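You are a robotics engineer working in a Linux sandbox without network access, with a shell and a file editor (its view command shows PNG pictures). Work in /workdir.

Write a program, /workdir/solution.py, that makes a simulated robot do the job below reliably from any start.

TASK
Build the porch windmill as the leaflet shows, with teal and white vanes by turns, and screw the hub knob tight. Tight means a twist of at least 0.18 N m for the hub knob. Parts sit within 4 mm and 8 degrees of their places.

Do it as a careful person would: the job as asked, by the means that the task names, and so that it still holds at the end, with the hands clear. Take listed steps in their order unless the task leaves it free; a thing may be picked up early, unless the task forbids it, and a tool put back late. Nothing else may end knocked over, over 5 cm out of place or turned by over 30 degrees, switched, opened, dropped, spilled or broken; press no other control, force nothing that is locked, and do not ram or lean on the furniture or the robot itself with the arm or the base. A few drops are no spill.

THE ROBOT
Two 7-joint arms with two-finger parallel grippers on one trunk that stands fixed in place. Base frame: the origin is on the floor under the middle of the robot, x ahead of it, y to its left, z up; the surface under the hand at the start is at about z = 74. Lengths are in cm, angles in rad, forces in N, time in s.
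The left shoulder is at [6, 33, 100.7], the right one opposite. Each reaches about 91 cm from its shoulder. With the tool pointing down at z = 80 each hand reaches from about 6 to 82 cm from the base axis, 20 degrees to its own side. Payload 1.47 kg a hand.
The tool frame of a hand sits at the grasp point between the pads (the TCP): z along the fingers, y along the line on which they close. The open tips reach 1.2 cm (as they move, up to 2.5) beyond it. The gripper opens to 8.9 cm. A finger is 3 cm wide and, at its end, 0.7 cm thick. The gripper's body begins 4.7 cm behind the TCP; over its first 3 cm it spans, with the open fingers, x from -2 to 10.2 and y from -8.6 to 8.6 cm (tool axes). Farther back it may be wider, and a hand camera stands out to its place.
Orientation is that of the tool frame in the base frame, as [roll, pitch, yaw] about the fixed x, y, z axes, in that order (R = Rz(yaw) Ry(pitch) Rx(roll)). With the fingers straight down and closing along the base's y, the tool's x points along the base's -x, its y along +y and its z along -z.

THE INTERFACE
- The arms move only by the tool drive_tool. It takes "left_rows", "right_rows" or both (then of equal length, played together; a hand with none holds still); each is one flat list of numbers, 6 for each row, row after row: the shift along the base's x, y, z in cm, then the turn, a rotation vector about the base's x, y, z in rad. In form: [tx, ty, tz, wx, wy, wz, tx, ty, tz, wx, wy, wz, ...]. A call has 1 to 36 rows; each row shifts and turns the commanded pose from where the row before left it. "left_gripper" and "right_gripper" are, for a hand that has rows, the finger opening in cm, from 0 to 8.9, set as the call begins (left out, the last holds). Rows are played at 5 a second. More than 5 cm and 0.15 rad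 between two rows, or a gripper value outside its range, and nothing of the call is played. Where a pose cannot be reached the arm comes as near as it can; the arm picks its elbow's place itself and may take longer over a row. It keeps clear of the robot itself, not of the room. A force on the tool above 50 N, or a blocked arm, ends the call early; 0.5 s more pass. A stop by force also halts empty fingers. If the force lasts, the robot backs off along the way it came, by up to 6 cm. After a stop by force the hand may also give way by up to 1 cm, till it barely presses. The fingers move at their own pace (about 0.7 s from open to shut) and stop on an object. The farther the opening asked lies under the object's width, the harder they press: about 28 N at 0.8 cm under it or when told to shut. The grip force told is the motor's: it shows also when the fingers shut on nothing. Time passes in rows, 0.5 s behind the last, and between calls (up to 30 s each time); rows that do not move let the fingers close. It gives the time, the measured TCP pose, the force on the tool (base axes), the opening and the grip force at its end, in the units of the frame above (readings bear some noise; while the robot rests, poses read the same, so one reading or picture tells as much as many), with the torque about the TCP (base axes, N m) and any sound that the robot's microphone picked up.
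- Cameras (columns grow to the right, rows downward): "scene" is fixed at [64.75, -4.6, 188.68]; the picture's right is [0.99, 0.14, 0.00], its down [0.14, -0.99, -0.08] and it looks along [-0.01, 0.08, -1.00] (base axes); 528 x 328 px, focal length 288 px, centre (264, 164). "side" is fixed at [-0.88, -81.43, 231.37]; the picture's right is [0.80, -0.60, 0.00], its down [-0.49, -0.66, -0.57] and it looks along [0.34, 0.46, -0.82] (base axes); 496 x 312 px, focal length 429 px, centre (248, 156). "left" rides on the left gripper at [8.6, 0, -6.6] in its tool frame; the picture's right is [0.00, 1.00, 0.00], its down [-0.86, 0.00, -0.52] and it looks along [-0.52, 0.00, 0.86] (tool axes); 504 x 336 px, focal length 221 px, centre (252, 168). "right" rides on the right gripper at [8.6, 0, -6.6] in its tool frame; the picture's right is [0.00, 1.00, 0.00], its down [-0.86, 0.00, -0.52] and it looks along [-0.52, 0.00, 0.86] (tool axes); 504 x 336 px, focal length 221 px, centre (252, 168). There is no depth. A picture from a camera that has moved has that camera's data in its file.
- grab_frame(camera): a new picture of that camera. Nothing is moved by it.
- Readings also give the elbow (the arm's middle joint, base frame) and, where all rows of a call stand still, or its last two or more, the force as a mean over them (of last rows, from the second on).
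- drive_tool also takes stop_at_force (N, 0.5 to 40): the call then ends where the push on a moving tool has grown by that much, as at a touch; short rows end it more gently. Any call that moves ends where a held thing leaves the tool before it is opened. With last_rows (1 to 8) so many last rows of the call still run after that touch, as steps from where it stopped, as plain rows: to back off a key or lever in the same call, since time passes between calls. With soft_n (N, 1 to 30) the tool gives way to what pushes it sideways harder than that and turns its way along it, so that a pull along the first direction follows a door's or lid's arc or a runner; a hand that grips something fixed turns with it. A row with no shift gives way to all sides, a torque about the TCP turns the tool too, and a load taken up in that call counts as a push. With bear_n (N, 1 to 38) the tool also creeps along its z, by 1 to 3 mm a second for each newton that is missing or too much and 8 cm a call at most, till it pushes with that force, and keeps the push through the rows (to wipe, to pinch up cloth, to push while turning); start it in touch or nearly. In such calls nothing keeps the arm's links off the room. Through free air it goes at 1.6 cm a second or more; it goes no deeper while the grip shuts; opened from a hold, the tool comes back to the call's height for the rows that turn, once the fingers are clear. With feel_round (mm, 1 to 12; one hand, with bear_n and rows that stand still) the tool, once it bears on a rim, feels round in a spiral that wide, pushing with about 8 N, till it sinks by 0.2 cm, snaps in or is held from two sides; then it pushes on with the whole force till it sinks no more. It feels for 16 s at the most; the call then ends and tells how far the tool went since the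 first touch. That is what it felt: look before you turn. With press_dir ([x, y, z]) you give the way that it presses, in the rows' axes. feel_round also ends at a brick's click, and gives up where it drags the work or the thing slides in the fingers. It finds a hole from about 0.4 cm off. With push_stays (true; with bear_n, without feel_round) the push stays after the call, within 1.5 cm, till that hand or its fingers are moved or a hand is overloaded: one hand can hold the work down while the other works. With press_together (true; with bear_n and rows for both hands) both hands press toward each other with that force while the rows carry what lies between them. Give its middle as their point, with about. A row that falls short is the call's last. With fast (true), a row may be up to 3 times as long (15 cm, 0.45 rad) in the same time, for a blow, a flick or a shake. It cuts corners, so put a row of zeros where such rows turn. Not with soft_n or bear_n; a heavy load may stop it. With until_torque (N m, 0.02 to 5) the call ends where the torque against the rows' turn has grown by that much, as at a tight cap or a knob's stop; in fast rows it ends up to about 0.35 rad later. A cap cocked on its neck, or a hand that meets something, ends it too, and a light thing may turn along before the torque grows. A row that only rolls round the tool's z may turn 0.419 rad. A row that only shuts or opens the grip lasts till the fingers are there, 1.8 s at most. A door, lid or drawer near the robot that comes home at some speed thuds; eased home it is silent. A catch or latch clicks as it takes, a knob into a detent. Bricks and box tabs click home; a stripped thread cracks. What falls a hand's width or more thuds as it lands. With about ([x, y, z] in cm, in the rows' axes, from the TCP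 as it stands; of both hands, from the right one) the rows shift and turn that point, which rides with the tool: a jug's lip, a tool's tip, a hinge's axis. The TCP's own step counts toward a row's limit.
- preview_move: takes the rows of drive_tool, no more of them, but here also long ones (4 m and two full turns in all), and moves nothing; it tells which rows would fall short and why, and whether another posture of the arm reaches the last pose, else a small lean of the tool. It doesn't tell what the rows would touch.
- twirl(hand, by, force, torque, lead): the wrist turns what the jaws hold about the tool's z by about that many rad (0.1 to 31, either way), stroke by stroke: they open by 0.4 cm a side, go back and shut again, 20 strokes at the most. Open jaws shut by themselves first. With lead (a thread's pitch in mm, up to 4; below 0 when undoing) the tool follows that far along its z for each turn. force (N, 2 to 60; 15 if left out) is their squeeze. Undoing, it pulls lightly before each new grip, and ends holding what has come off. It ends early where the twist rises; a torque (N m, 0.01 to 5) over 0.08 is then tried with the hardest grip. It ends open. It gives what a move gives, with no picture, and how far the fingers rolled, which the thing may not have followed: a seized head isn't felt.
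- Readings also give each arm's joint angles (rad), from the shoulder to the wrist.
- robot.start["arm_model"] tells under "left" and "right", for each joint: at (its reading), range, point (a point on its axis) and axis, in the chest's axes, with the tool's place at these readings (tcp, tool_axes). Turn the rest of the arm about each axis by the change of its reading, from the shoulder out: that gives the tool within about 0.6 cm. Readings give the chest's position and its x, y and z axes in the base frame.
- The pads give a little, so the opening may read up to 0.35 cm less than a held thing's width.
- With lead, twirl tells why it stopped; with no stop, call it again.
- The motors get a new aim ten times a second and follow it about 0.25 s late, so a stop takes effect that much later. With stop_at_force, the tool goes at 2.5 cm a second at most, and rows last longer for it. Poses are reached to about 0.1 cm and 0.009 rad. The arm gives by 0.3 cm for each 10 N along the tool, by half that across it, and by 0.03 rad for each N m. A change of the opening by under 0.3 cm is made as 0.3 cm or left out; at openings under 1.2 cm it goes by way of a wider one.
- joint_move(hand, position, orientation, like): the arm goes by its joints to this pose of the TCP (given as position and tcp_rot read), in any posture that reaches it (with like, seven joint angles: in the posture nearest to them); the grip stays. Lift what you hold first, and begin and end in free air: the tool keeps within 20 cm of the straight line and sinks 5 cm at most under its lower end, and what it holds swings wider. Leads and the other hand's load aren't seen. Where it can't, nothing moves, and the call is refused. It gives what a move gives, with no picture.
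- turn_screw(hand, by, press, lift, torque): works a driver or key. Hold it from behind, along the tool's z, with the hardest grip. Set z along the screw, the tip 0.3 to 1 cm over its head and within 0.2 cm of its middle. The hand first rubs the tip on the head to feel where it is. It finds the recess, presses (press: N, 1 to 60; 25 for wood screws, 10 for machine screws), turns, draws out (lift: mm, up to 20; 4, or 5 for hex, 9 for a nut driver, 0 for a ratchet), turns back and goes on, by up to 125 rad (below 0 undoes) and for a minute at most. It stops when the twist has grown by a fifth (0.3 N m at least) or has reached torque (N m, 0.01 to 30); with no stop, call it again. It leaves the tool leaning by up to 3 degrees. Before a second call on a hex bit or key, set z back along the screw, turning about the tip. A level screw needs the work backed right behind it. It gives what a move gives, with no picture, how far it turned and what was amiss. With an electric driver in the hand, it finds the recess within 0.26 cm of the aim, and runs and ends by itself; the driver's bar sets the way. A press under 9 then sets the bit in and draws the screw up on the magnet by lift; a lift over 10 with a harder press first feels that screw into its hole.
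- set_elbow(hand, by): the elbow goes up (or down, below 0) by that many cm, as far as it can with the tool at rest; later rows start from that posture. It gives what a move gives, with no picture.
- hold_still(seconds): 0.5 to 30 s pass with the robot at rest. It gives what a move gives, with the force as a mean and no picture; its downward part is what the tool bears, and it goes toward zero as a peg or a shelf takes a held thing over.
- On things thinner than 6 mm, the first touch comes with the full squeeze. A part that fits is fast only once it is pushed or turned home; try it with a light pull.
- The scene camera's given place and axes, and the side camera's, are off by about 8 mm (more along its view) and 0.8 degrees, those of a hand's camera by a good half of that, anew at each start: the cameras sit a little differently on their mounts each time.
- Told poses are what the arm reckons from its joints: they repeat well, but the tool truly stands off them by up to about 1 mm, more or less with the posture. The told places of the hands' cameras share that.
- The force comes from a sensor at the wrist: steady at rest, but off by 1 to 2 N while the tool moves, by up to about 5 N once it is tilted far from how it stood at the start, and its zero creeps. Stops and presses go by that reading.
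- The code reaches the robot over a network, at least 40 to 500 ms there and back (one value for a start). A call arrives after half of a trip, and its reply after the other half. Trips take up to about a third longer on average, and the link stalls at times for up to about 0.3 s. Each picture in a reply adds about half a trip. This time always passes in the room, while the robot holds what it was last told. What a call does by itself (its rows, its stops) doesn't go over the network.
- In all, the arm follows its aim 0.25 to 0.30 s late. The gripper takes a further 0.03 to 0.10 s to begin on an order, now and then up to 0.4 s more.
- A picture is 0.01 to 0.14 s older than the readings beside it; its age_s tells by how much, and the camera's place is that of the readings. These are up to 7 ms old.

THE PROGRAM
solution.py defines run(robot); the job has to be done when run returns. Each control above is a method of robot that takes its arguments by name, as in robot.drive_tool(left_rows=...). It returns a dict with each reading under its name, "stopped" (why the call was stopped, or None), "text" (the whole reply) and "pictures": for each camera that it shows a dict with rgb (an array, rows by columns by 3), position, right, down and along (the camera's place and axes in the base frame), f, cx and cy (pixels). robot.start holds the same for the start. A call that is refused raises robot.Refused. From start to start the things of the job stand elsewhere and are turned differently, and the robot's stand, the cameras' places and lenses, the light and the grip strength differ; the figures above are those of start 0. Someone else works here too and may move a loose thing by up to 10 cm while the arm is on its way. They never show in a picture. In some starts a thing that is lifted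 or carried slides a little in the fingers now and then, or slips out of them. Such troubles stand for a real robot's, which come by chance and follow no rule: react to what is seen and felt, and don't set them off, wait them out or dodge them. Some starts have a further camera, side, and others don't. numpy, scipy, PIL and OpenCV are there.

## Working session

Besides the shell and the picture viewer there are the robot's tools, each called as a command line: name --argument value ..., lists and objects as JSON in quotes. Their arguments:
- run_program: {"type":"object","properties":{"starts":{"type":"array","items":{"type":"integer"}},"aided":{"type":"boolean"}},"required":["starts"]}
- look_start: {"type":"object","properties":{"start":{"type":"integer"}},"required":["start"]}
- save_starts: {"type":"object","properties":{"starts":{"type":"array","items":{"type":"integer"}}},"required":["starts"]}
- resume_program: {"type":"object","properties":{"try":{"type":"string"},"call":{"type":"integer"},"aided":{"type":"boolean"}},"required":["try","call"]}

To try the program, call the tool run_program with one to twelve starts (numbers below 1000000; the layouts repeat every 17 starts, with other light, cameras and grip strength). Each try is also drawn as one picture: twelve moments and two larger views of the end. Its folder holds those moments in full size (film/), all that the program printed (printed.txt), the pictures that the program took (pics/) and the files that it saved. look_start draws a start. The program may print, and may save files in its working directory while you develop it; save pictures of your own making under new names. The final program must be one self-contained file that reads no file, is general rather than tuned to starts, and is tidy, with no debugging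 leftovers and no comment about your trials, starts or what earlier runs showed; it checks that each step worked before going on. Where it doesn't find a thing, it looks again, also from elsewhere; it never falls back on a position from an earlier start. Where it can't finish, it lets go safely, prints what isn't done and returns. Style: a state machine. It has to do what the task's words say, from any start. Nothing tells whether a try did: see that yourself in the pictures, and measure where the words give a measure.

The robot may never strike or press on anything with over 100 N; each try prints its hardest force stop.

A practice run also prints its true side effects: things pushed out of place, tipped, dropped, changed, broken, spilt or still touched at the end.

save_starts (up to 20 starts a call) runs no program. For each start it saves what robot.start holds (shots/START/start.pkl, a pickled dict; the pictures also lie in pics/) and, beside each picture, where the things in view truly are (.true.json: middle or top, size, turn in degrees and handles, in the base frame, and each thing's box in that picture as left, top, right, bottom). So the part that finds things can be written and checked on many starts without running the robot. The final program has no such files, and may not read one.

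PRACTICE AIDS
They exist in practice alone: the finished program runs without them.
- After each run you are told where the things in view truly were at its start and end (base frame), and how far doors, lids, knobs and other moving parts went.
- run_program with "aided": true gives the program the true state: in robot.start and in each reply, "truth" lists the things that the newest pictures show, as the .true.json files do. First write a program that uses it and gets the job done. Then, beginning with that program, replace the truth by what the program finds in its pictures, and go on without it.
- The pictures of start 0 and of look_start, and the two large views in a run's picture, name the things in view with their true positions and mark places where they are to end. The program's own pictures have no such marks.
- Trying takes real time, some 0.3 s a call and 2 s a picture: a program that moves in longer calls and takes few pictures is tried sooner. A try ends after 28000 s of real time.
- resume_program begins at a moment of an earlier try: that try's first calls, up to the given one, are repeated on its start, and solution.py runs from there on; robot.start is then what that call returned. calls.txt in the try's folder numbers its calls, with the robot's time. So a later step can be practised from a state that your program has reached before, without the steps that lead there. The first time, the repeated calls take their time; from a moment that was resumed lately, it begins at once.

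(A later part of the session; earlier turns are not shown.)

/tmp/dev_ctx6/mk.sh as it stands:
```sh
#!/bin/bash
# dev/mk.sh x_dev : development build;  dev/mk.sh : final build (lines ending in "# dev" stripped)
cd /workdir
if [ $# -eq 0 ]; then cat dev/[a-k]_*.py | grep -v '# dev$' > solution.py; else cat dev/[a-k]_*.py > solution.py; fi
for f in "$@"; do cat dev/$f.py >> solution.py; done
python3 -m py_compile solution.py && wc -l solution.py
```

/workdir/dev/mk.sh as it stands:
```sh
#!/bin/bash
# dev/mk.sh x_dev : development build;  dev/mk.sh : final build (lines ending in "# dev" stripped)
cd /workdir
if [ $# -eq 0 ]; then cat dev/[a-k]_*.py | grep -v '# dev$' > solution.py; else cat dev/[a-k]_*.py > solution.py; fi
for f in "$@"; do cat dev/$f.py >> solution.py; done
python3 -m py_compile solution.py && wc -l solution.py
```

```bash
cd /workdir && sed -n 1,270p dev/i_job.py
```

```text
# ---------------------------------------------------------------- the job

SURVEY_SPOTS = [(66, 48), (46, 42), (58, 26), (66, 8)]
SEARCH_SPOTS = [(x, y) for x in (52, 70, 38) for y in (0, -22, 22, -44, 44, -64, 62)]
STEADY, SLIPPED = (0.3, 0.15, 0.06, 0.006, 0.006, 0.04), (0.8, 0.2, 0.5, 0.12, 0.25, 0.15)
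PITCH, TIGHT, WELL_TIGHT = 0.125, 0.21, 0.27
MOST_TRIES, MOST_MISSES = 20, 8


class Builder:
    """The state machine. Each state is a method that gives the next state, or None at the end."""

    def __init__(self, robot):
        self.rig = Rig(robot)
        self.hands = [Hand(self.rig, "left"), Hand(self.rig, "right")]
        self.hand = self.table = self.part = self.pick = self.view = self.hold = self.seat = self.way = None
        self.failed_picks, self.searches, self.doubts = [], [], []
        self.tries, self.misses, self.stuck = 0, 0, False
        self.turned = self.twist = self.free_push = self.free_twist = 0.0

    def run(self):
        state = self.survey
        while state:
            note("==", state.__name__, self.rig.readings["time_s"])  # dev
            try:
                state = state()
            except Setback as setback:
                print(f"setback: {setback}")
                note("SETBACK", setback)  # dev
                self.tries += 1
                endings = {self.give_up: self.withdraw, self.withdraw: self.report}
                state = endings.get(state, self.recover if self.tries < MOST_TRIES else self.give_up)

    # Helpers of the states.

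    @property
    def missing(self):
        return self.table.missing if self.table else STEPS

    @property
    def kind(self):
        return self.missing[0]

    def go(self, hand, goal, grip=None):
        """Bring one hand to a pose, the other one being out of its way."""
        for other in self.hands:
            if other is not hand:
                other.park()
        self.hand = hand
        load = None if self.hold is None else carry(self.hold, self.kind.shape.edges[::8, 0])
        way = None if load is None else low_way(self.table, hand, goal, load)
        if load is not None: note("way", way and np.round([p[2, 3] for p in way[::3]], 1))  # dev
        hand.travel(goal, grip, way)

    def look_down(self, spot, distance, hands=None, yaws=(0.0, 0.7, -0.7, 1.4, -1.4)):
        """A picture from straight above a spot, or from as near to that as a hand gets."""
        spot = np.array([spot[0], spot[1], BOARD_LEVEL + distance])
        hands = sorted(hands or self.hands, key=lambda hand: np.linalg.norm(hand.kinematics.shoulder - spot))
        for short in (0, 4, 8, 14):
            for hand in hands:
                for yaw in yaws:
                    axes = tool_axes(math.pi + yaw, -0.54)
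                    eye = spot + short * unit((hand.kinematics.shoulder - spot) * [1, 1, 0])
                    pose = frame(axes, np.minimum(eye, [82, np.inf, np.inf]) - axes @ MOUNT[:3, 3])
                    if hand.reaches(pose):
                        self.go(hand, pose, WIDE_OPEN)
                        return hand.look()
        raise Setback("no hand can look at that spot")

    def in_hand(self):
        return self.hold is not None and abs(self.hand.opening - self.pick.width) < 0.25 * self.pick.width + 0.2

    def measure_hold(self, view, screens=()):
        """See how the part sits in the fingers; tells whether it is seen there at all."""
        pose, tips = view.tool @ self.hold, view.tool @ frame(None, 2 * Z)
        steady = self.kind.fit(Guess(pose, STEADY, tips), [view], screens, 7)
        fits = [(self.kind.match(each, [view], screens) + bonus, each) for each, bonus in ((pose, 0.07), (steady, 0.05))]
        for swivel in (0.0, 0.2, -0.2, 0.5, -0.5) if self.kind is not KNOB else ():
            if max(match for match, _ in fits) < 0.8 or not swivel:
                start = twisted(tips, [0, 0, 0, 0, swivel, 0]) @ inverse(tips) @ pose
                slipped = self.kind.fit(Guess(start, SLIPPED, tips), [view], screens, 14)
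                fits.append((self.kind.match(slipped, [view], screens) - 0.1 * abs(swivel), slipped))
        match, seen = max(fits, key=lambda fit: fit[0])
        note("hold", tw(pose, seen), np.array([fit[0] for fit in fits]), self.hand.opening); draw(view, self.kind, seen)  # dev
        if match > 0.35:
            self.hold = inverse(view.tool) @ seen
        return match > 0.35

    def settle(self):
        """The state that follows where the chosen part lies in its place or hangs in its keyhole, else None."""
        table, part = self.table, self.part
        self.seat, miss = table.nearest_seat(part)
        if part.kind is not KNOB and in_place(part.kind, miss):
            table.loose = [other for other in table.loose if other is not part]
            table.fitted.append(Part(part.kind, self.seat))
            self.part, self.tries, self.failed_picks, self.searches = None, 0, [], []
            return self.review if self.kind is HOOP else self.select
        if part.kind in VANES and np.linalg.norm(miss[:2]) < 0.5 and miss[2] < 1.6 and self.tries % 4 < 3:
            return self.press
        return None

    def let_go(self, slack):
        self.hand.grip(self.hand.opening + slack)
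        self.hold = None

    # Finding.

    def survey(self):
        """Look over the whole table, and learn from the back and the fingers how the cameras sit."""
        views = []
        for hand in self.hands:
            own = [self.look_down((x, y * hand.side), 33, [hand], (0.0,)) for x, y in SURVEY_SPOTS]
            find_fingers(own)
            views += own
        for _, spot, yaw in BACK.sightings(views, BOARD_LEVEL, 0.2, 1):
            back = calibrate(views, BACK.shape, flat_pose([*spot[:2], BOARD_LEVEL], wrap(yaw, EIGHTH)))
            close = [self.look_down(back[:3, 3], 25, [hand], (-1.5 * hand.side, -0.8 * hand.side)) for hand in self.hands[::-1]]
            back = calibrate(views + close, BACK.shape, back)
            note("cal", back[:3, 3], [tw(np.eye(4), h.camera.correction) for h in self.hands], [round(agreement(BACK.shape, back, [v]), 2) for v in close])  # dev
            if all(stands_still(back, view) for view in [own[-1], *close]):
                self.table = Table(views, flat_pose(back[:3, 3], wrap(yaw_of(back), EIGHTH)))
                self.rig.height = self.table.level + STUD_TOP + 8.0
                note("parts", [(p.kind.name, np.round(p.middle, 1).tolist(), round(math.degrees(tilt_of(p.pose)))) for p in self.table.loose]); keep(self.table)  # dev
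                return self.select
        raise Setback("the windmill's back was not found")

    def select(self):
        """Choose the next part in the leaflet's order: of several alike, one that is in the way, or the easiest."""
        if self.tries >= MOST_TRIES:
            return self.give_up
        table, last = self.table, self.part
        parts = table.lying(self.kind)
        if not parts:
            return self.search

        def cost(part):
            pick = choose_pick(table, self.hands, part, self.failed_picks)
            nearness = 0.5 * np.linalg.norm(part.middle - last.middle) if last else 0.0
            return (pick.cost if pick else 40) + nearness - 50 * table.in_the_way(part)

        self.part = min(parts, key=cost)
        if table.in_the_way(self.part):
            margin = 2.0 if self.stuck and self.part.lowest < table.level + 0.4 else -SWEEP
        else:
            margin = 0.4 if self.kind in VANES else -SWEEP
        self.way, self.stuck = table.way_to_room(self.hands, margin), False
        return self.shift if self.way.any() and self.tries % 4 < 3 else self.inspect

    def review(self):
        """Look down on the windmill: where it stands, what lies round it, and that no vane has left it."""
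        table = self.table
        view = self.look_down(table.back[:3, 3], 28)
        if not table.measure(view):
            raise Setback("the windmill is not seen where it stood")
        note("review", np.array(table.shows_in_place(view)))  # dev
        if HOOP in self.missing:
            table.fitted = [part for part, match in zip(table.fitted, table.shows_in_place(view)) if match > 0.25]
        table.update([view])
        return self.select

    def shift(self):
        """Slide the windmill to where it has room and the hands reach it."""
        self.tries += 1
        table, before = self.table, self.table.back
        _, hand, tool, _, opening = choose_drag(table, self.hands, self.way)
        self.go(hand, backed_off(tool), WIDE_OPEN)
        if table.measure(hand.look()) and alike(before, table.back, 0.5):
            if not hand.glide(tool, 0.5, grip=opening, stop_at_force=5):
                hand.grip(0.0)
                hand.glide(shifted(tool, self.way), 0.5, stop_at_force=10)
                table.back = shifted(table.back, (hand.pose - tool)[:3, 3] * [1, 1, 0])
                hand.grip(opening)
            hand.glide(backed_off(hand.aim), 2.0)
        note("shifted", self.way, table.back[:3, 3])  # dev
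        return self.review

    def search(self):
        """Look from further places for a part that is not where it was last seen, the nearest first."""
        if not self.searches:
            last = self.hand.aim[:2, 3]
            self.searches = [last] + sorted(SEARCH_SPOTS, key=lambda spot: np.linalg.norm(spot - last))
            self.tries += 3
        while self.searches and not self.table.lying(self.kind):
            self.table.update([self.look_down(self.searches.pop(0), 30)])
        if not self.searches:
            self.table.mirages = []
        return self.select

    def inspect(self):
        """Look down on the chosen part and its neighbours as they lie now, and plan the grasp."""
        last = self.part.middle
        self.table.loose.remove(self.part)
        self.view = self.look_down(last - 2 * X, 24)
        self.table.update([self.view])
        near = [part for part in self.table.lying(self.kind) if np.linalg.norm(part.middle - last) < 14]
        if not near:
            note("not there", last)  # dev
            self.tries += 1
            return self.select
        self.part = min(near, key=lambda part: np.linalg.norm(part.middle - last))
        note(self.kind.name, self.part.middle, "moved", self.part.middle - last, "match", self.part.match, "tilt", math.degrees(tilt_of(self.part.pose))); draw(self.view, self.kind, self.part.pose)  # dev
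        return self.settle() or self.approach

    # Taking.

    def approach(self):
        """Stand the hand off the part and measure it from there, till plan and picture agree."""
        views, part = [self.view], self.part
        for _ in range(3):
            pick = choose_pick(self.table, self.hands, part, self.failed_picks)
            if pick is None:
                break
            self.go(pick.hand, backed_off(pick.tool), min(WIDE_OPEN, pick.opening + 3))
            views.append(pick.hand.look())
            planned = part.pose  # dev
            seen = refine(part, views, self.table.floors)
            part.pose, part.match = seen.pose, seen.match
            note("pick", pick.hand.name, "cost %.1f" % pick.cost, "open %.1f" % pick.opening, tw(planned @ frame(tool_axes(0)), pick.tool), "change", tw(planned, part.pose), part.match); draw(views[-1], self.kind, part.pose)  # dev
            if part.kind.match(part.pose, views[-1:]) < 0.4:
                self.table.mirages.append(part)
                break
            self.pick = choose_pick(self.table, [pick.hand], part, self.failed_picks, pick.tool)
            if self.pick and self.pick.cost < pick.cost + 2:
                return self.grasp
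        self.tries, self.stuck = self.tries + 1, True
        return self.select

    def grasp(self):
        """Go down round the part, see that it is still there, shut the fingers and lift it."""
        hand, pick, part = self.hand, self.pick, self.part
        hand.glide(backed_off(pick.tool, 4.0), grip=pick.opening)
        stopped = hand.glide(pick.tool, 0.5, 2, stop_at_force=5)
        view = hand.look()
        there = part.kind.match(part.kind.fit(Guess(part.pose, (0.15, 0.15, 0.1, 0.02, 0.02, 0.02)), [view], reach=4), [view])
        note("down", stopped, hand.pose[:3, 3] - pick.tool[:3, 3], hand.push, there); draw(view, self.kind, part.pose)  # dev
        if np.linalg.norm(hand.pose[:3, 3] - pick.tool[:3, 3]) < 0.35 and there > 0.3:
            hand.grip(0.0)
            self.hold = inverse(view.tool) @ part.pose
            if self.in_hand():
                self.table.loose.remove(part)
                if part.kind is KNOB and np.linalg.norm((part.middle - self.table.back[:3, 3])[:2]) < 0.4:
                    self.free_push = hand.push
                    return self.engage
                slide = self.table.way_out(part)
                if slide.any():
                    note("slide", slide)  # dev
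                    hand.glide(shifted(hand.aim, slide + 0.1 * Z), 0.5, stop_at_force=8)
                hand.rise(3.0, step=1.0)
                return self.weigh_up
            note("bad width", hand.opening)  # dev
            self.table.mirages += [part] if hand.opening < 0.3 else []
            self.let_go(pick.opening - hand.opening)
        hand.glide(backed_off(pick.tool), 2.0)
        self.failed_picks.append(pick.tool)
        self.tries, self.stuck = self.tries + 1, True
        return self.select

    def weigh_up(self):
        """See how the lifted part is held, and whether it can go straight to a seat."""
        self.misses = 0
        self.hand.rise(0.0, rest=1)
        seen = self.in_hand() and self.measure_hold(self.hand.look())
        if not self.in_hand():
            return self.recover
        self.seat = choose_seat(self.table, self.hand, self.kind, self.hold, self.pick.width) if seen else None
        return self.stage if self.seat is None else self.hover

    def stage(self):
```

```bash
cd /workdir && sed -n 271,540p dev/i_job.py; cat dev/x_dev.py; ls runs/029_start114 runs/029_start114/*
```

```text
        """Set the part down on a free spot, to be taken again with a better hold or by the other hand."""
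        self.tries += 1
        hand, kind = self.hand, self.kind
        tool = choose_stage(self.table, self.hands, hand, kind, self.hold, self.pick.width)
        if tool is None:
            tool = self.pick.tool
        self.go(hand, shifted(tool, 4 * Z))
        before = self.hold
        if self.in_hand() and self.measure_hold(hand.look()) and np.abs(twist_between(before, self.hold)[3:]).max() > 0.15:
            return self.stage if self.tries < MOST_TRIES else self.give_up
        if not self.in_hand():
            return self.recover
        lowest = [Part(kind, tool @ hold).lowest for hold in (before, self.hold)]
        stopped = hand.glide(shifted(tool, (lowest[0] - lowest[1]) * Z), 0.4, stop_at_force=4)
        self.table.loose.append(let_fall(kind, hand.pose @ self.hold))
        note("staged", self.table.loose[-1].middle, math.degrees(tilt_of(self.table.loose[-1].pose)), stopped, hand.push)  # dev
        self.let_go(1.0)
        hand.rise(4.0, step=1.5)
        return self.review

    # Fitting.

    def hover(self):
        """Hold the part over its seat, and measure both in one picture."""
        hand, table = self.hand, self.table
        goal = table.back @ hovering(self.kind, self.seat) @ inverse(self.hold)
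        if self.misses:
            hand.move_to_height(goal[2, 3], step=1.5, rest=2)
        else:
            self.go(hand, goal)
        if not self.in_hand():
            return self.recover
        view = hand.look()
        if not self.measure_hold(view, table.screens) or self.misses >= MOST_MISSES:
            return self.stage
        before = table.back
        if not table.measure(view, [(self.kind.shape, view.tool @ self.hold)]) or not alike(before, table.back, 1.5):
            return self.stage
        goal = table.back @ self.seat @ inverse(self.hold)
        if not can_fit(self.kind, self.hold, self.pick.width) or hand.kinematics.spare_reach(goal) < 0.3:
            return self.stage
        return self.lower

    def lower(self):
        """Bring the part straight down into its keyhole or onto the stud; where it meets a rim, go up again."""
        hand, kind = self.hand, self.kind
        goal = self.table.back @ self.seat @ nudge(self.misses) @ inverse(self.hold)
        rim = HUB_TOP - WHEEL_TOP if kind in VANES else STUD_TOP - self.seat[2, 3]
        end = rim - entry_depth(self.hold) if kind in VANES else 0.05 if kind is not KNOB else -0.35
        hand.glide(shifted(goal, (hand.aim[2, 3] - goal[2, 3]) * Z))
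        self.free_push = hand.push
        stopped = hand.glide(shifted(goal, (rim + 0.4) * Z), 0.5, 1, stop_at_force=5)
        if not stopped:
            note("homing", (hand.pose - hand.aim)[:3, 3])  # dev
            hand.home_in()
            note("homed", (hand.pose - hand.aim)[:3, 3])  # dev
            stopped = hand.glide(shifted(goal, end * Z), 0.15 if kind in (*VANES, KNOB) else 0.25, 1, stop_at_force=5)
        above = hand.pose[2, 3] - goal[2, 3]
        note("lowered", "above %.2f end %.2f" % (above, end), hand.reading("ft_force"), (stopped or "")[:70], "off", tw(self.table.back @ self.seat, hand.look().tool @ self.hold), self.misses, kind.name, hand.name)  # dev
        if not self.in_hand():
            return self.verify
        if kind is KNOB:
            if abs(above) < 0.3 and (stopped or hand.push > self.free_push + 1.5):
                return self.engage
        elif above < end + (0.2 if kind in VANES else 0.35):
            return self.verify
        elif kind not in VANES and above < rim + 0.2:
            return self.ease
        self.misses += 1
        return self.hover

    def ease(self):
        """Where the part catches on the stud, lift it a little and set it down anew till it sinks."""
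        hand, seat = self.hand, self.table.back @ self.seat
        home = (seat @ inverse(self.hold))[2, 3]
        caught = hand.pose[2, 3] - home
        for count in range(1, 15):
            tool = seat @ nudge(count) @ inverse(self.hold)
            lifted = shifted(hand.aim, (home + caught + 0.3 - hand.aim[2, 3]) * Z)
            hand.follow([lifted] + [shifted(tool, (caught + by) * Z) for by in (0.3, 0.3, 0.1, -0.15, -0.4)])
            note("ease", count, hand.pose[2, 3] - home - caught, hand.reading("ft_force"))  # dev
            if hand.pose[2, 3] < home + caught - 0.25:
                hand.glide(shifted(tool, 0.05 * Z), 0.25, 1, stop_at_force=5)
                caught = hand.pose[2, 3] - home
            if caught < 0.4 or not self.in_hand():
                return self.verify
        self.misses += 2
        return self.hover

    def verify(self):
        """Let go, and see from above that the part lies in its place."""
        hand, kind, table = self.hand, self.kind, self.table
        if self.hold is not None:
            hand.grip(self.pick.width + (0.6 if kind in VANES else 1.2))
            hand.rise(0.0, rest=2)
            self.hold = None
        hand.rise(2.5, step=1.0)
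        hand.glide(hand.above(hand.aim, 2.5), 3.0, 3, 6.0 if kind in VANES else WIDE_OPEN)
        view = hand.look()
        table.measure(view, [(kind.shape, table.back @ self.seat)])
        seat = table.back @ self.seat
        pose, match = locate_near(kind, seat, view, table.screens)
        note("seated", tw(seat, pose), match, truth(hand, kind)); draw(view, kind, pose)  # dev
        self.tries += 1
        self.part = Part(kind, pose, match)
        table.loose.append(self.part)
        return match > 0.45 and self.settle() or self.review

    def press(self):
        """Push a vane that hangs in its keyhole home with the tips of the shut fingers."""
        self.table.loose.remove(self.part)
        tips = (0.6, 0, HUB_TOP - WHEEL_TOP - 0.3)
        for lean in (0.0, 0.12, 0.24):
            tool = pinch(self.table.back @ self.seat @ flat_pose(tips, math.pi), 0.0, -lean, (0, 0, 0))
            if self.hand.reaches(shifted(tool, 7 * Z), tool):
                self.go(self.hand, shifted(tool, 7 * Z), 0.0)
                self.hand.glide(tool, 0.3, stop_at_force=8)
                break
        return self.verify

    # Screwing the knob on.

    def stroke(self, press, **options):
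        """Turn the knob clockwise as far as the wrist safely goes, bearing down so that the back stays put."""
        hand = self.hand
        angle, before = -WOUND_BACK - hand.roll, hand.roll
        if angle < 0.1:
            return None
        hand.rise(-press, step=0.3)
        stopped = hand.revolve(self.table.back[:3, 3], -angle, 0.2, PITCH * angle / (2 * math.pi), **options)
        self.turned += hand.roll - before
        note("stroke", "%.2f turns" % (self.turned / 6.283), hand.reading("ft_force"), hand.twist, hand.pose[2, 3], (stopped or "")[:70])  # dev
        if not stopped:
            hand.rise(press, step=0.5)
        return stopped

    def regrip(self, roll):
        """Let go of the knob, wind the wrist back to this roll, and take the knob again on its axis."""
        hand, centre = self.hand, self.table.back[:3, 3]
        hand.grip(self.pick.width + 1.3)
        note("drift", hand.aim[:3, 3] - hand.pose[:3, 3], hand.reading("ft_force"))  # dev
        hand.aim = shifted(hand.aim, (hand.pose[2, 3] - hand.aim[2, 3]) * Z)
        sunk = min(PITCH * self.turned / (2 * math.pi), 0.62)
        height = centre[2] + SEAT_HEIGHTS[KNOB] - sunk + 0.7 + finger_length(self.pick.width)
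        hand.glide(frame(tool_axes(yaw_of(hand.aim) + math.pi), [*centre[:2], height]))
        if abs(hand.roll - roll) > 0.05:
            hand.revolve(centre, hand.roll - roll, 0.4)
        hand.home_in()
        self.free_twist = hand.twist
        hand.grip(0.0)
        return self.in_hand()

    def engage(self):
        """Give the knob its first turn, and try with a light pull that the thread has taken."""
        hand = self.hand
        hand.move_to_height(hand.pose[2, 3])
        self.turned = 0.0
        self.stroke(0.4, until_torque=0.15)
        hand.move_to_height(hand.pose[2, 3] + 0.35, step=0.12, rest=3)
        pull = self.free_push - hand.push
        note("pull", pull, truth(hand, KNOB))  # dev
        if pull > 1.0:
            hand.rise(-0.35, step=0.2)
            return self.run_down
        hand.rise(1.5, step=0.5)
        hand.revolve(self.table.back[:3, 3], hand.roll - WOUND_BACK, 0.4)
        self.turned, self.misses = 0.0, self.misses + 1
        self.seat = choose_seat(self.table, hand, KNOB, self.hold, self.pick.width)
        return self.stage if self.seat is None else self.hover

    def run_down(self):
        """Turn the knob down stroke by stroke till it meets the star."""
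        while self.turned < 16 * math.pi:
            if not self.regrip(WOUND_BACK):
                return self.recover
            if self.stroke(0.5, until_torque=0.13):
                return self.tighten
        return self.check

    def tighten(self):
        """Go on in small steps, reading the twist at rest, till it is well over what the job asks."""
        hand = self.hand
        for press in (0.45, 0.7, 0.3):
            if not self.regrip(min(hand.roll, 0.0)):
                return self.recover
            hand.rise(-press, step=0.3)
            twists, floor = [0.0], hand.pose[2, 3] - 0.45
            while len(twists) < 22 and np.mean(twists[-2:]) < WELL_TIGHT and hand.pose[2, 3] > floor:
                hand.revolve(self.table.back[:3, 3], -0.05, 0.05)
                twists.append(hand.twist - self.free_twist)
            peak = np.convolve(twists, [0.5, 0.5]).max()
            note("tighten", "zero %.3f" % self.free_twist, np.array(twists), hand.push, "peak %.3f" % peak, truth(hand, KNOB), truth(hand, BACK), truth(hand, STAR))  # dev
            self.twist = max(self.twist, peak)
            hand.move_to_height(hand.pose[2, 3], step=0.3, grip=self.pick.width + 1.3)
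            if peak < 0.1:
                self.turned += 1.0
                return self.run_down
            if self.twist > WELL_TIGHT - 0.025:
                break
        return self.check

    # Ending, and going on after trouble.

    def check(self):
        """Take the hand off the knob, and see from above that every part is in its place."""
        hand, table = self.hand, self.table
        self.let_go(0.5)
        hand.rise(5.0, step=1.5, grip=WIDE_OPEN)
        table.fitted.append(Part(KNOB, flat_pose((SEAT_HEIGHTS[STAR] + 0.9) * Z, 0.0)))
        view = self.look_down(table.back[:3, 3] + 2 * X, 27, [hand])
        table.measure(view)
        built = table.built
        for part in built[1:]:
            pose, match = locate_near(part.kind, part.pose, view, [other.screen for other in built if other is not part])
            note("check", part.kind.name, tw(part.pose, pose), match); draw(view, part.kind, pose)  # dev
            if match < 0.35 or not in_place(part.kind, twist_between(part.pose, pose), 1.5):
                self.doubts.append(f"a {part.kind.name} is not seen in its place")
        return self.withdraw

    def recover(self):
        """Get the hand clear; a part that it still holds is set down, one that it lost is looked for."""
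        if self.table is None:
            return self.survey if self.tries < 4 else self.withdraw
        self.hand.aim = self.hand.pose
        if self.turned:
            self.let_go(1.3)
        self.hand.rise(3.0, step=1.0)
        if self.in_hand():
            return self.stage
        note("LOST" if self.hold is not None else "recover", self.hand.pose[:3, 3])  # dev
        self.hold, self.turned, self.searches = None, 0.0, []
        self.tries += 1
        self.table.update([self.look_down(self.hand.aim[:2, 3], 30)])
        return self.review

    def give_up(self):
        """Lower a part that is still held till it touches, and let it go there."""
        if self.in_hand():
            self.hand.aim = self.hand.pose
            self.hand.move_to_height(self.table.level, step=0.5, stop_at_force=4)
            self.let_go(1.3)
        return self.withdraw

    def withdraw(self):
        """Put both hands out of the way."""
        for hand in sorted(self.hands, key=lambda hand: hand is not self.hand):
            hand.park()
        return self.report

    def report(self):
        """Tell what is done and what is not."""
        if self.missing:
            self.doubts.append("not fitted: " + ", ".join(kind.name for kind in self.missing))
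        if self.twist < TIGHT:
            self.doubts.append("the hub knob is not known to be tight")
        print("; ".join(self.doubts) or f"the windmill is built; the knob took {self.twist:.2f} N m")
        return None


def run(robot):
    Builder(robot).run()


import pickle, os, time, traceback
np.set_printoptions(precision=2, suppress=True, linewidth=250)
DEV = dict(out=None, n=0, log=[], spy=None)
TRUE_NAMES = {'teal vane': 'windmill vane', 'white vane': 'windmill vane', 'hoop': 'spoked hoop', 'disc': 'hub disc', 'star': 'barn star', 'knob': 'hub knob', 'back': 'windmill back'}
def note(*a):
    a = [round(float(x), 2) if isinstance(x, (float, np.floating)) else x for x in a]
    if DEV['out'] is None: DEV['out'] = open('out.txt', 'w')
    print(*a, file=DEV['out']); DEV['out'].flush()
def tw(a, b):
    t = twist_between(a, b); return np.r_[t[:3], np.degrees(t[3:])]
def keep(table):
    DEV['table'] = dict(ground=table.ground.astype(np.float16), clutter=table.clutter.astype(np.float16), bare=table.bare, heights=table.heights().astype(np.float16))
def draw(view, kind, pose):
    e = DEV['log'][view.index]; e.setdefault('fits', []).append((kind.name, pose)); e['correction'] = view.camera.correction; e['gains'] = view.camera.gains
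    note('   #%d' % view.index)
def truth(hand, kind):
    if not DEV['spy'].start.get('truth'): return ''
    T = [t for t in hand.rig.robot.r.grab_frame(camera=hand.name).get('truth') or [] if t['name'] == TRUE_NAMES[kind.name]]
    if not T: return ''
    t = min(T, key=lambda t: np.linalg.norm(np.array(t['centre']) - hand.pose[:3, 3]))
    return 'TRUE', t['centre'], t['yaw'], t['tilt']
_look = Hand.look
def look(self):
    v = _look(self); v.index = len(DEV['log']) - 1; return v
Hand.look = look
class Spy:
    def __init__(s, robot):
        s.r = robot; s.start = robot.start; s.Refused = robot.Refused; s.last = robot.start; s.calls = 0
    def __getattr__(s, control):
        def f(**a):
            rep = getattr(s.r, control)(**a); s.calls += 1
            if control == 'grab_frame':
                DEV['log'].append(dict(name=str(len(DEV['log'])), cam=a['camera'], pic=rep['pictures'][a['camera']], truth=rep.get('truth'), read={k: v for k, v in s.last.items() if k not in ('pictures', 'text', 'truth', 'arm_model')}))
            else:
                s.last = rep
                extra = [l for l in rep['text'].split('\n') if not any(k in l for k in ('left_', 'right_', 'chest', 'time_s', 'joints allow', 'changed by as much', 'torque grew', 'stops so far'))]
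                if extra: note('   !!', rep['time_s'], control, extra)
            return rep
        return f
_select = Builder.select
def select(self):
    T = self.table; P = lambda parts: [(p.kind.name, p.pose, p.match) for p in parts]
    DEV.setdefault('snaps', []).append(dict(calls=DEV['spy'].calls, time=self.rig.readings['time_s'], back=T.back, fitted=P(T.fitted), loose=P(T.loose), hand=self.hand.name,
        hands=[(h.camera.correction, h.camera.gains, list(h.camera.offsets), h.aim, h.parked) for h in self.hands]))
    DEV['maps'] = dict(ground=T.ground, clutter=T.clutter, bare=T.bare, middle=T.middle, level=T.level)
    note('   snap', DEV['spy'].calls, len(T.fitted))
    return _select(self)
Builder.select = select
_run = run
def run(robot):
    DEV['spy'] = Spy(robot); t0 = time.process_time()
    try: _run(DEV['spy'])
    except Exception: note(traceback.format_exc()); raise
    finally:
        note('cpu', time.process_time() - t0)
        pickle.dump(DEV['log'], open('log.pkl', 'wb')); pickle.dump((DEV.get('maps'), DEV.get('snaps')), open('snaps.pkl', 'wb'))
runs/029_start114/calls.txt
runs/029_start114/film.png
runs/029_start114/log.pkl
runs/029_start114/out.txt
runs/029_start114/printed.txt
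runs/029_start114/snaps.pkl
runs/029_start114/solution.py

runs/029_start114:
calls.txt
film
film.png
log.pkl
out.txt
pics
printed.txt
snaps.pkl
solution.py

runs/029_start114/film:
00_0s.png
01_38s.png
02_93s.png
03_132s.png
04_207s.png
05_286s.png
06_441s.png
07_606s.png
08_749s.png
09_878s.png
10_1083s.png
11_1273s.png

runs/029_start114/pics:
727_right.json
727_right.png
731_right.json
731_right.png
736_left.json
736_left.png
739_left.json
739_left.png
744_left.json
744_left.png
747_left.json
747_left.png
750_left.json
750_left.png
756_right.json
756_right.png
759_right.json
759_right.png
766_left.json
766_left.png
772_right.json
772_right.png
778_left.json
778_left.png
782_left.json
782_left.png
786_left.json
786_left.png
790_left.json
790_left.png
793_left.json
793_left.png
797_left.json
797_left.png
800_left.json
800_left.png
804_left.json
804_left.png
807_left.json
807_left.png
811_left.json
811_left.png
814_left.json
814_left.png
```

View /workdir/runs/029_start114/film.png

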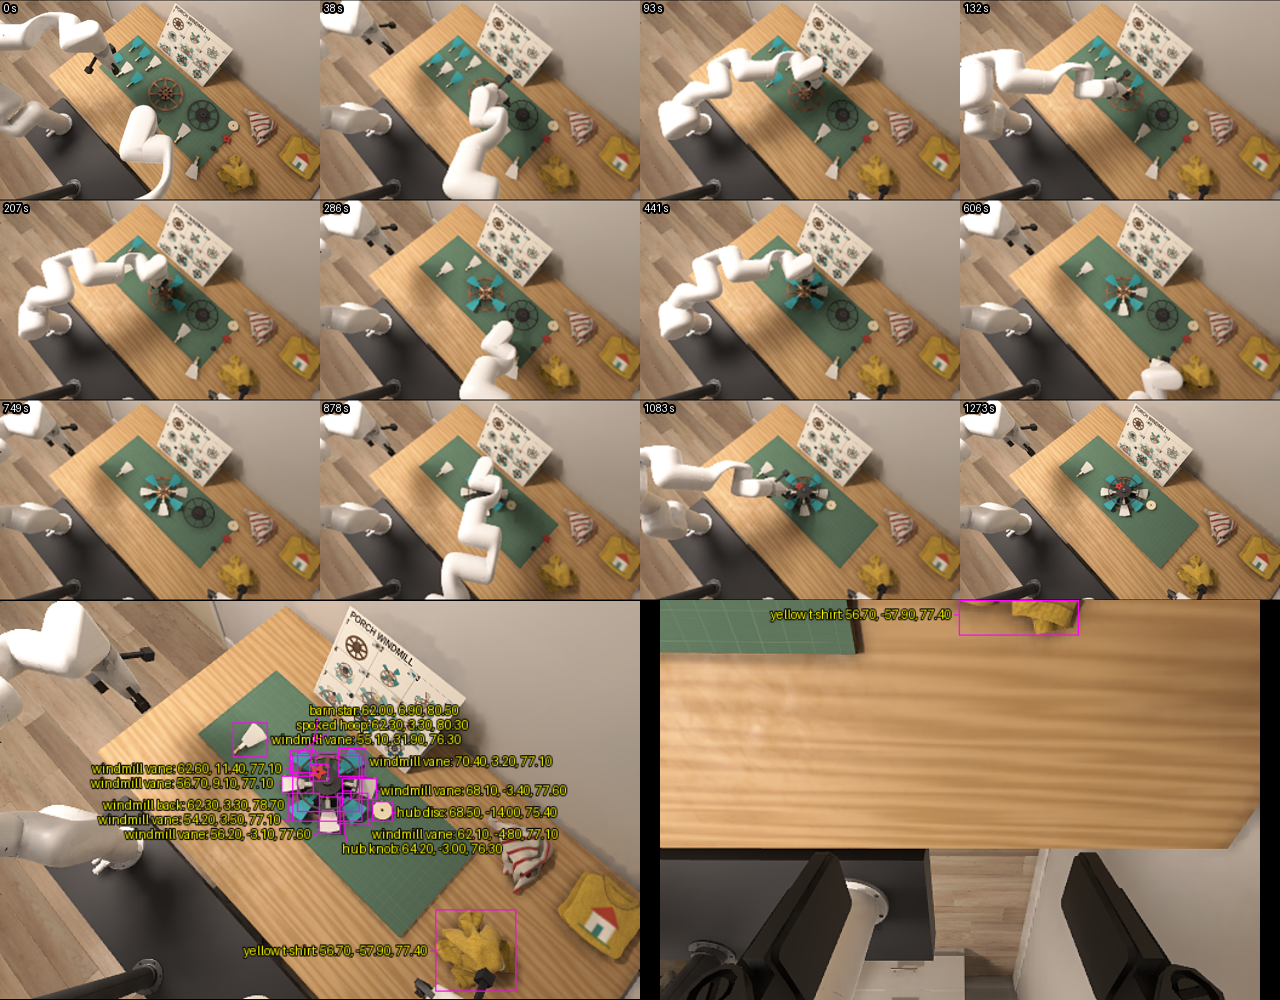

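```bash
cd /workdir && head -40 runs/029_start114/out.txt; diff <(head -663 runs/028_start114/calls.txt) <(head -663 runs/029_start114/calls.txt) | head -20
```

```text
== survey 1028.1
restored 028_start114 653 1028.5 1028.1
== select 1028.1
   snap 0 11
== inspect 1028.1
not there [58.29 -0.34 78.43]
== select 1038.1
   snap 5 11
== search 1038.1
== select 1065.2
   snap 14 11
== inspect 1065.2
not there [58.79 10.17 79.68]
== select 1075.8
   snap 17 11
== search 1075.8
== select 1096.0
   snap 24 11
== inspect 1096.0
not there [66.76  0.57 75.8 ]
== select 1107.5
   snap 27 11
== search 1107.5
== select 1122.8
   snap 33 11
== inspect 1122.8
knob [51.61  0.62 75.79] moved [-7.6   4.87 -3.87] match 0.55 tilt 179.88
   #8
== approach 1136.6
== select 1136.6
   snap 36 11
== inspect 1136.6
knob [53.62  8.77 75.79] moved [2.01 8.15 0.  ] match 0.51 tilt 179.9
   #9
== approach 1157.1
== select 1157.1
   snap 42 11
== shift 1157.1
back [ 0.13 -0.28 -0.07  0.    0.    0.41] 0.4
back [ 0.13 -0.28 -0.07  0.    0.    0.41] 0.4
83,92c83,92
< 83 123.8 s drive_tool
< 84 125.1 s drive_tool
< 85 127.1 s joint_move
< 86 129.0 s drive_tool
< 87 129.2 s grab_frame
< 88 132.3 s joint_move
< 89 134.4 s drive_tool
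< 90 134.5 s grab_frame
< 91 138.4 s joint_move
< 92 139.7 s drive_tool
---
> 83 123.7 s drive_tool
> 84 125.0 s drive_tool
> 85 127.0 s joint_move
> 86 128.9 s drive_tool
> 87 129.0 s grab_frame
> 88 132.2 s joint_move
> 89 134.3 s drive_tool
> 90 134.4 s grab_frame
```

```bash
cd /workdir && cat dev/ed.py && dev/mk.sh && awk 'length>120 {print FILENAME": "FNR": "length}' solution.py | wc -l; python3 -m pyflakes solution.py 2>&1 | head; python3 - <<'E'
import re,ast
src=open('/workdir/solution.py').read()
tree=ast.parse(src)
names=set()
for n in ast.walk(tree):
    if isinstance(n,(ast.FunctionDef,ast.ClassDef)): names.add(n.name)
    if isinstance(n,ast.Assign):
        for t in n.targets:
            for m in ast.walk(t):
                if isinstance(m,ast.Name): names.add(m.id)
                if isinstance(m,ast.Attribute): names.add(m.attr)
for nm in sorted(names):
    c=len(re.findall(r'\b'+nm+r'\b',src))
    if c<2: print(nm,c)
E
awk 'length>120 {print FNR": "$0}' solution.py; python3 -c "import numpy; print(numpy.__version__, numpy.linalg.LinAlgError.__mro__)"
```

```text
def sub(f,a,b):
    f='/workdir/dev/'+f+'.py'; s=open(f).read(); assert s.count(a)==1,(f,s.count(a),a); open(f,'w').write(s.replace(a,b))
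def between(f,a,b,new):
    f='/workdir/dev/'+f+'.py'; s=open(f).read(); assert s.count(a)==1,(f,s.count(a),a); i=s.index(a); j=s.index(b,i+1) if b else len(s); open(f,'w').write(s[:i]+new+s[j:])
1976 solution.py
19
python3.13: No module named pyflakes
KINDS 1
349:         rays = np.dstack([(columns - self.centre[0]) / self.focal, (rows - self.centre[1]) / self.focal, np.ones_like(rows)])
479:     return share_on_edges([view.edge_offsets(shape, pose, 2, screens, colour) for view in views], 1.1 if colour else 0.8)
840:         scores = np.array([cv2.filter2D(mask, -1, kernel, borderType=cv2.BORDER_CONSTANT) for _, kernel in self.templates])
932:     views = sorted(views, key=lambda view: -view.sample(view.weights, spot + 2.5 * raised(arc(1, count=8), 0)).mean())[:2]
985:         twists = robust_step(np.concatenate(blocks), offsets, strengths, reach, stiffness, np.concatenate(pull)).reshape(-1, 6)
1080:         found = [part for kind in missing for likeness, part in candidates(kind, 0.0, 0.45, 8) if likeness * part.match > 0.36]
1127:         return np.linalg.norm(carry(inverse(self.back) @ part.pose, part.kind.shape.corners)[:, :2], axis=1).min() < SWEEP
1274:     for yaw, lean, (beyond, width) in itertools.product(yaws, np.radians([0, 10, -10, 20, -20, 30, -30, 38, -38]), depths):
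1371:                 options += [(Pick(cost + extra + DETOUR * detour, hand, grasp.tool, grasp.width, grasp.width + slack), detour, poses)
1375:         if (detour or choose_seat(table, pick.hand, part.kind, hold, pick.width) is not None) and pick.hand.reaches(*poses):
1391:         poses = [frame(turn(part * spin * Z) @ start[:3, :3] @ turn(part * tilt), (start[:3, 3] + part * shift) * [1, 1, 0])
1393:         needed = [1.5 + np.max(map_at(tops, passing) - passing[:, 2]) for passing in (carry(pose, points) for pose in poses)]
1409:         if pick.hand.reaches(backed_off(pick.tool), pick.tool, shifted(pick.tool, way), backed_off(shifted(pick.tool, way))):
1461:             if map_at(free, carry(place, outline)).min() < 1.2 or hand.kinematics.spare_reach(shifted(tool, 5 * Z)) < 0.5:
1548:         fits = [(self.kind.match(each, [view], screens) + bonus, each) for each, bonus in ((pose, 0.07), (steady, 0.05))]
1587:             close = [self.look_down(back[:3, 3], 25, [hand], (-1.5 * hand.side, -0.8 * hand.side)) for hand in self.hands[::-1]]
1696:         there = part.kind.match(part.kind.fit(Guess(part.pose, (0.15, 0.15, 0.1, 0.02, 0.02, 0.02)), [view], reach=4), [view])
1736:         if self.in_hand() and self.measure_hold(hand.look()) and np.abs(twist_between(before, self.hold)[3:]).max() > 0.15:
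1931:             pose, match = locate_near(part.kind, part.pose, view, [other.screen for other in built if other is not part])
2.3.5 (<class 'numpy.linalg.LinAlgError'>, <class 'ValueError'>, <class 'Exception'>, <class 'BaseException'>, <class 'object'>)
```

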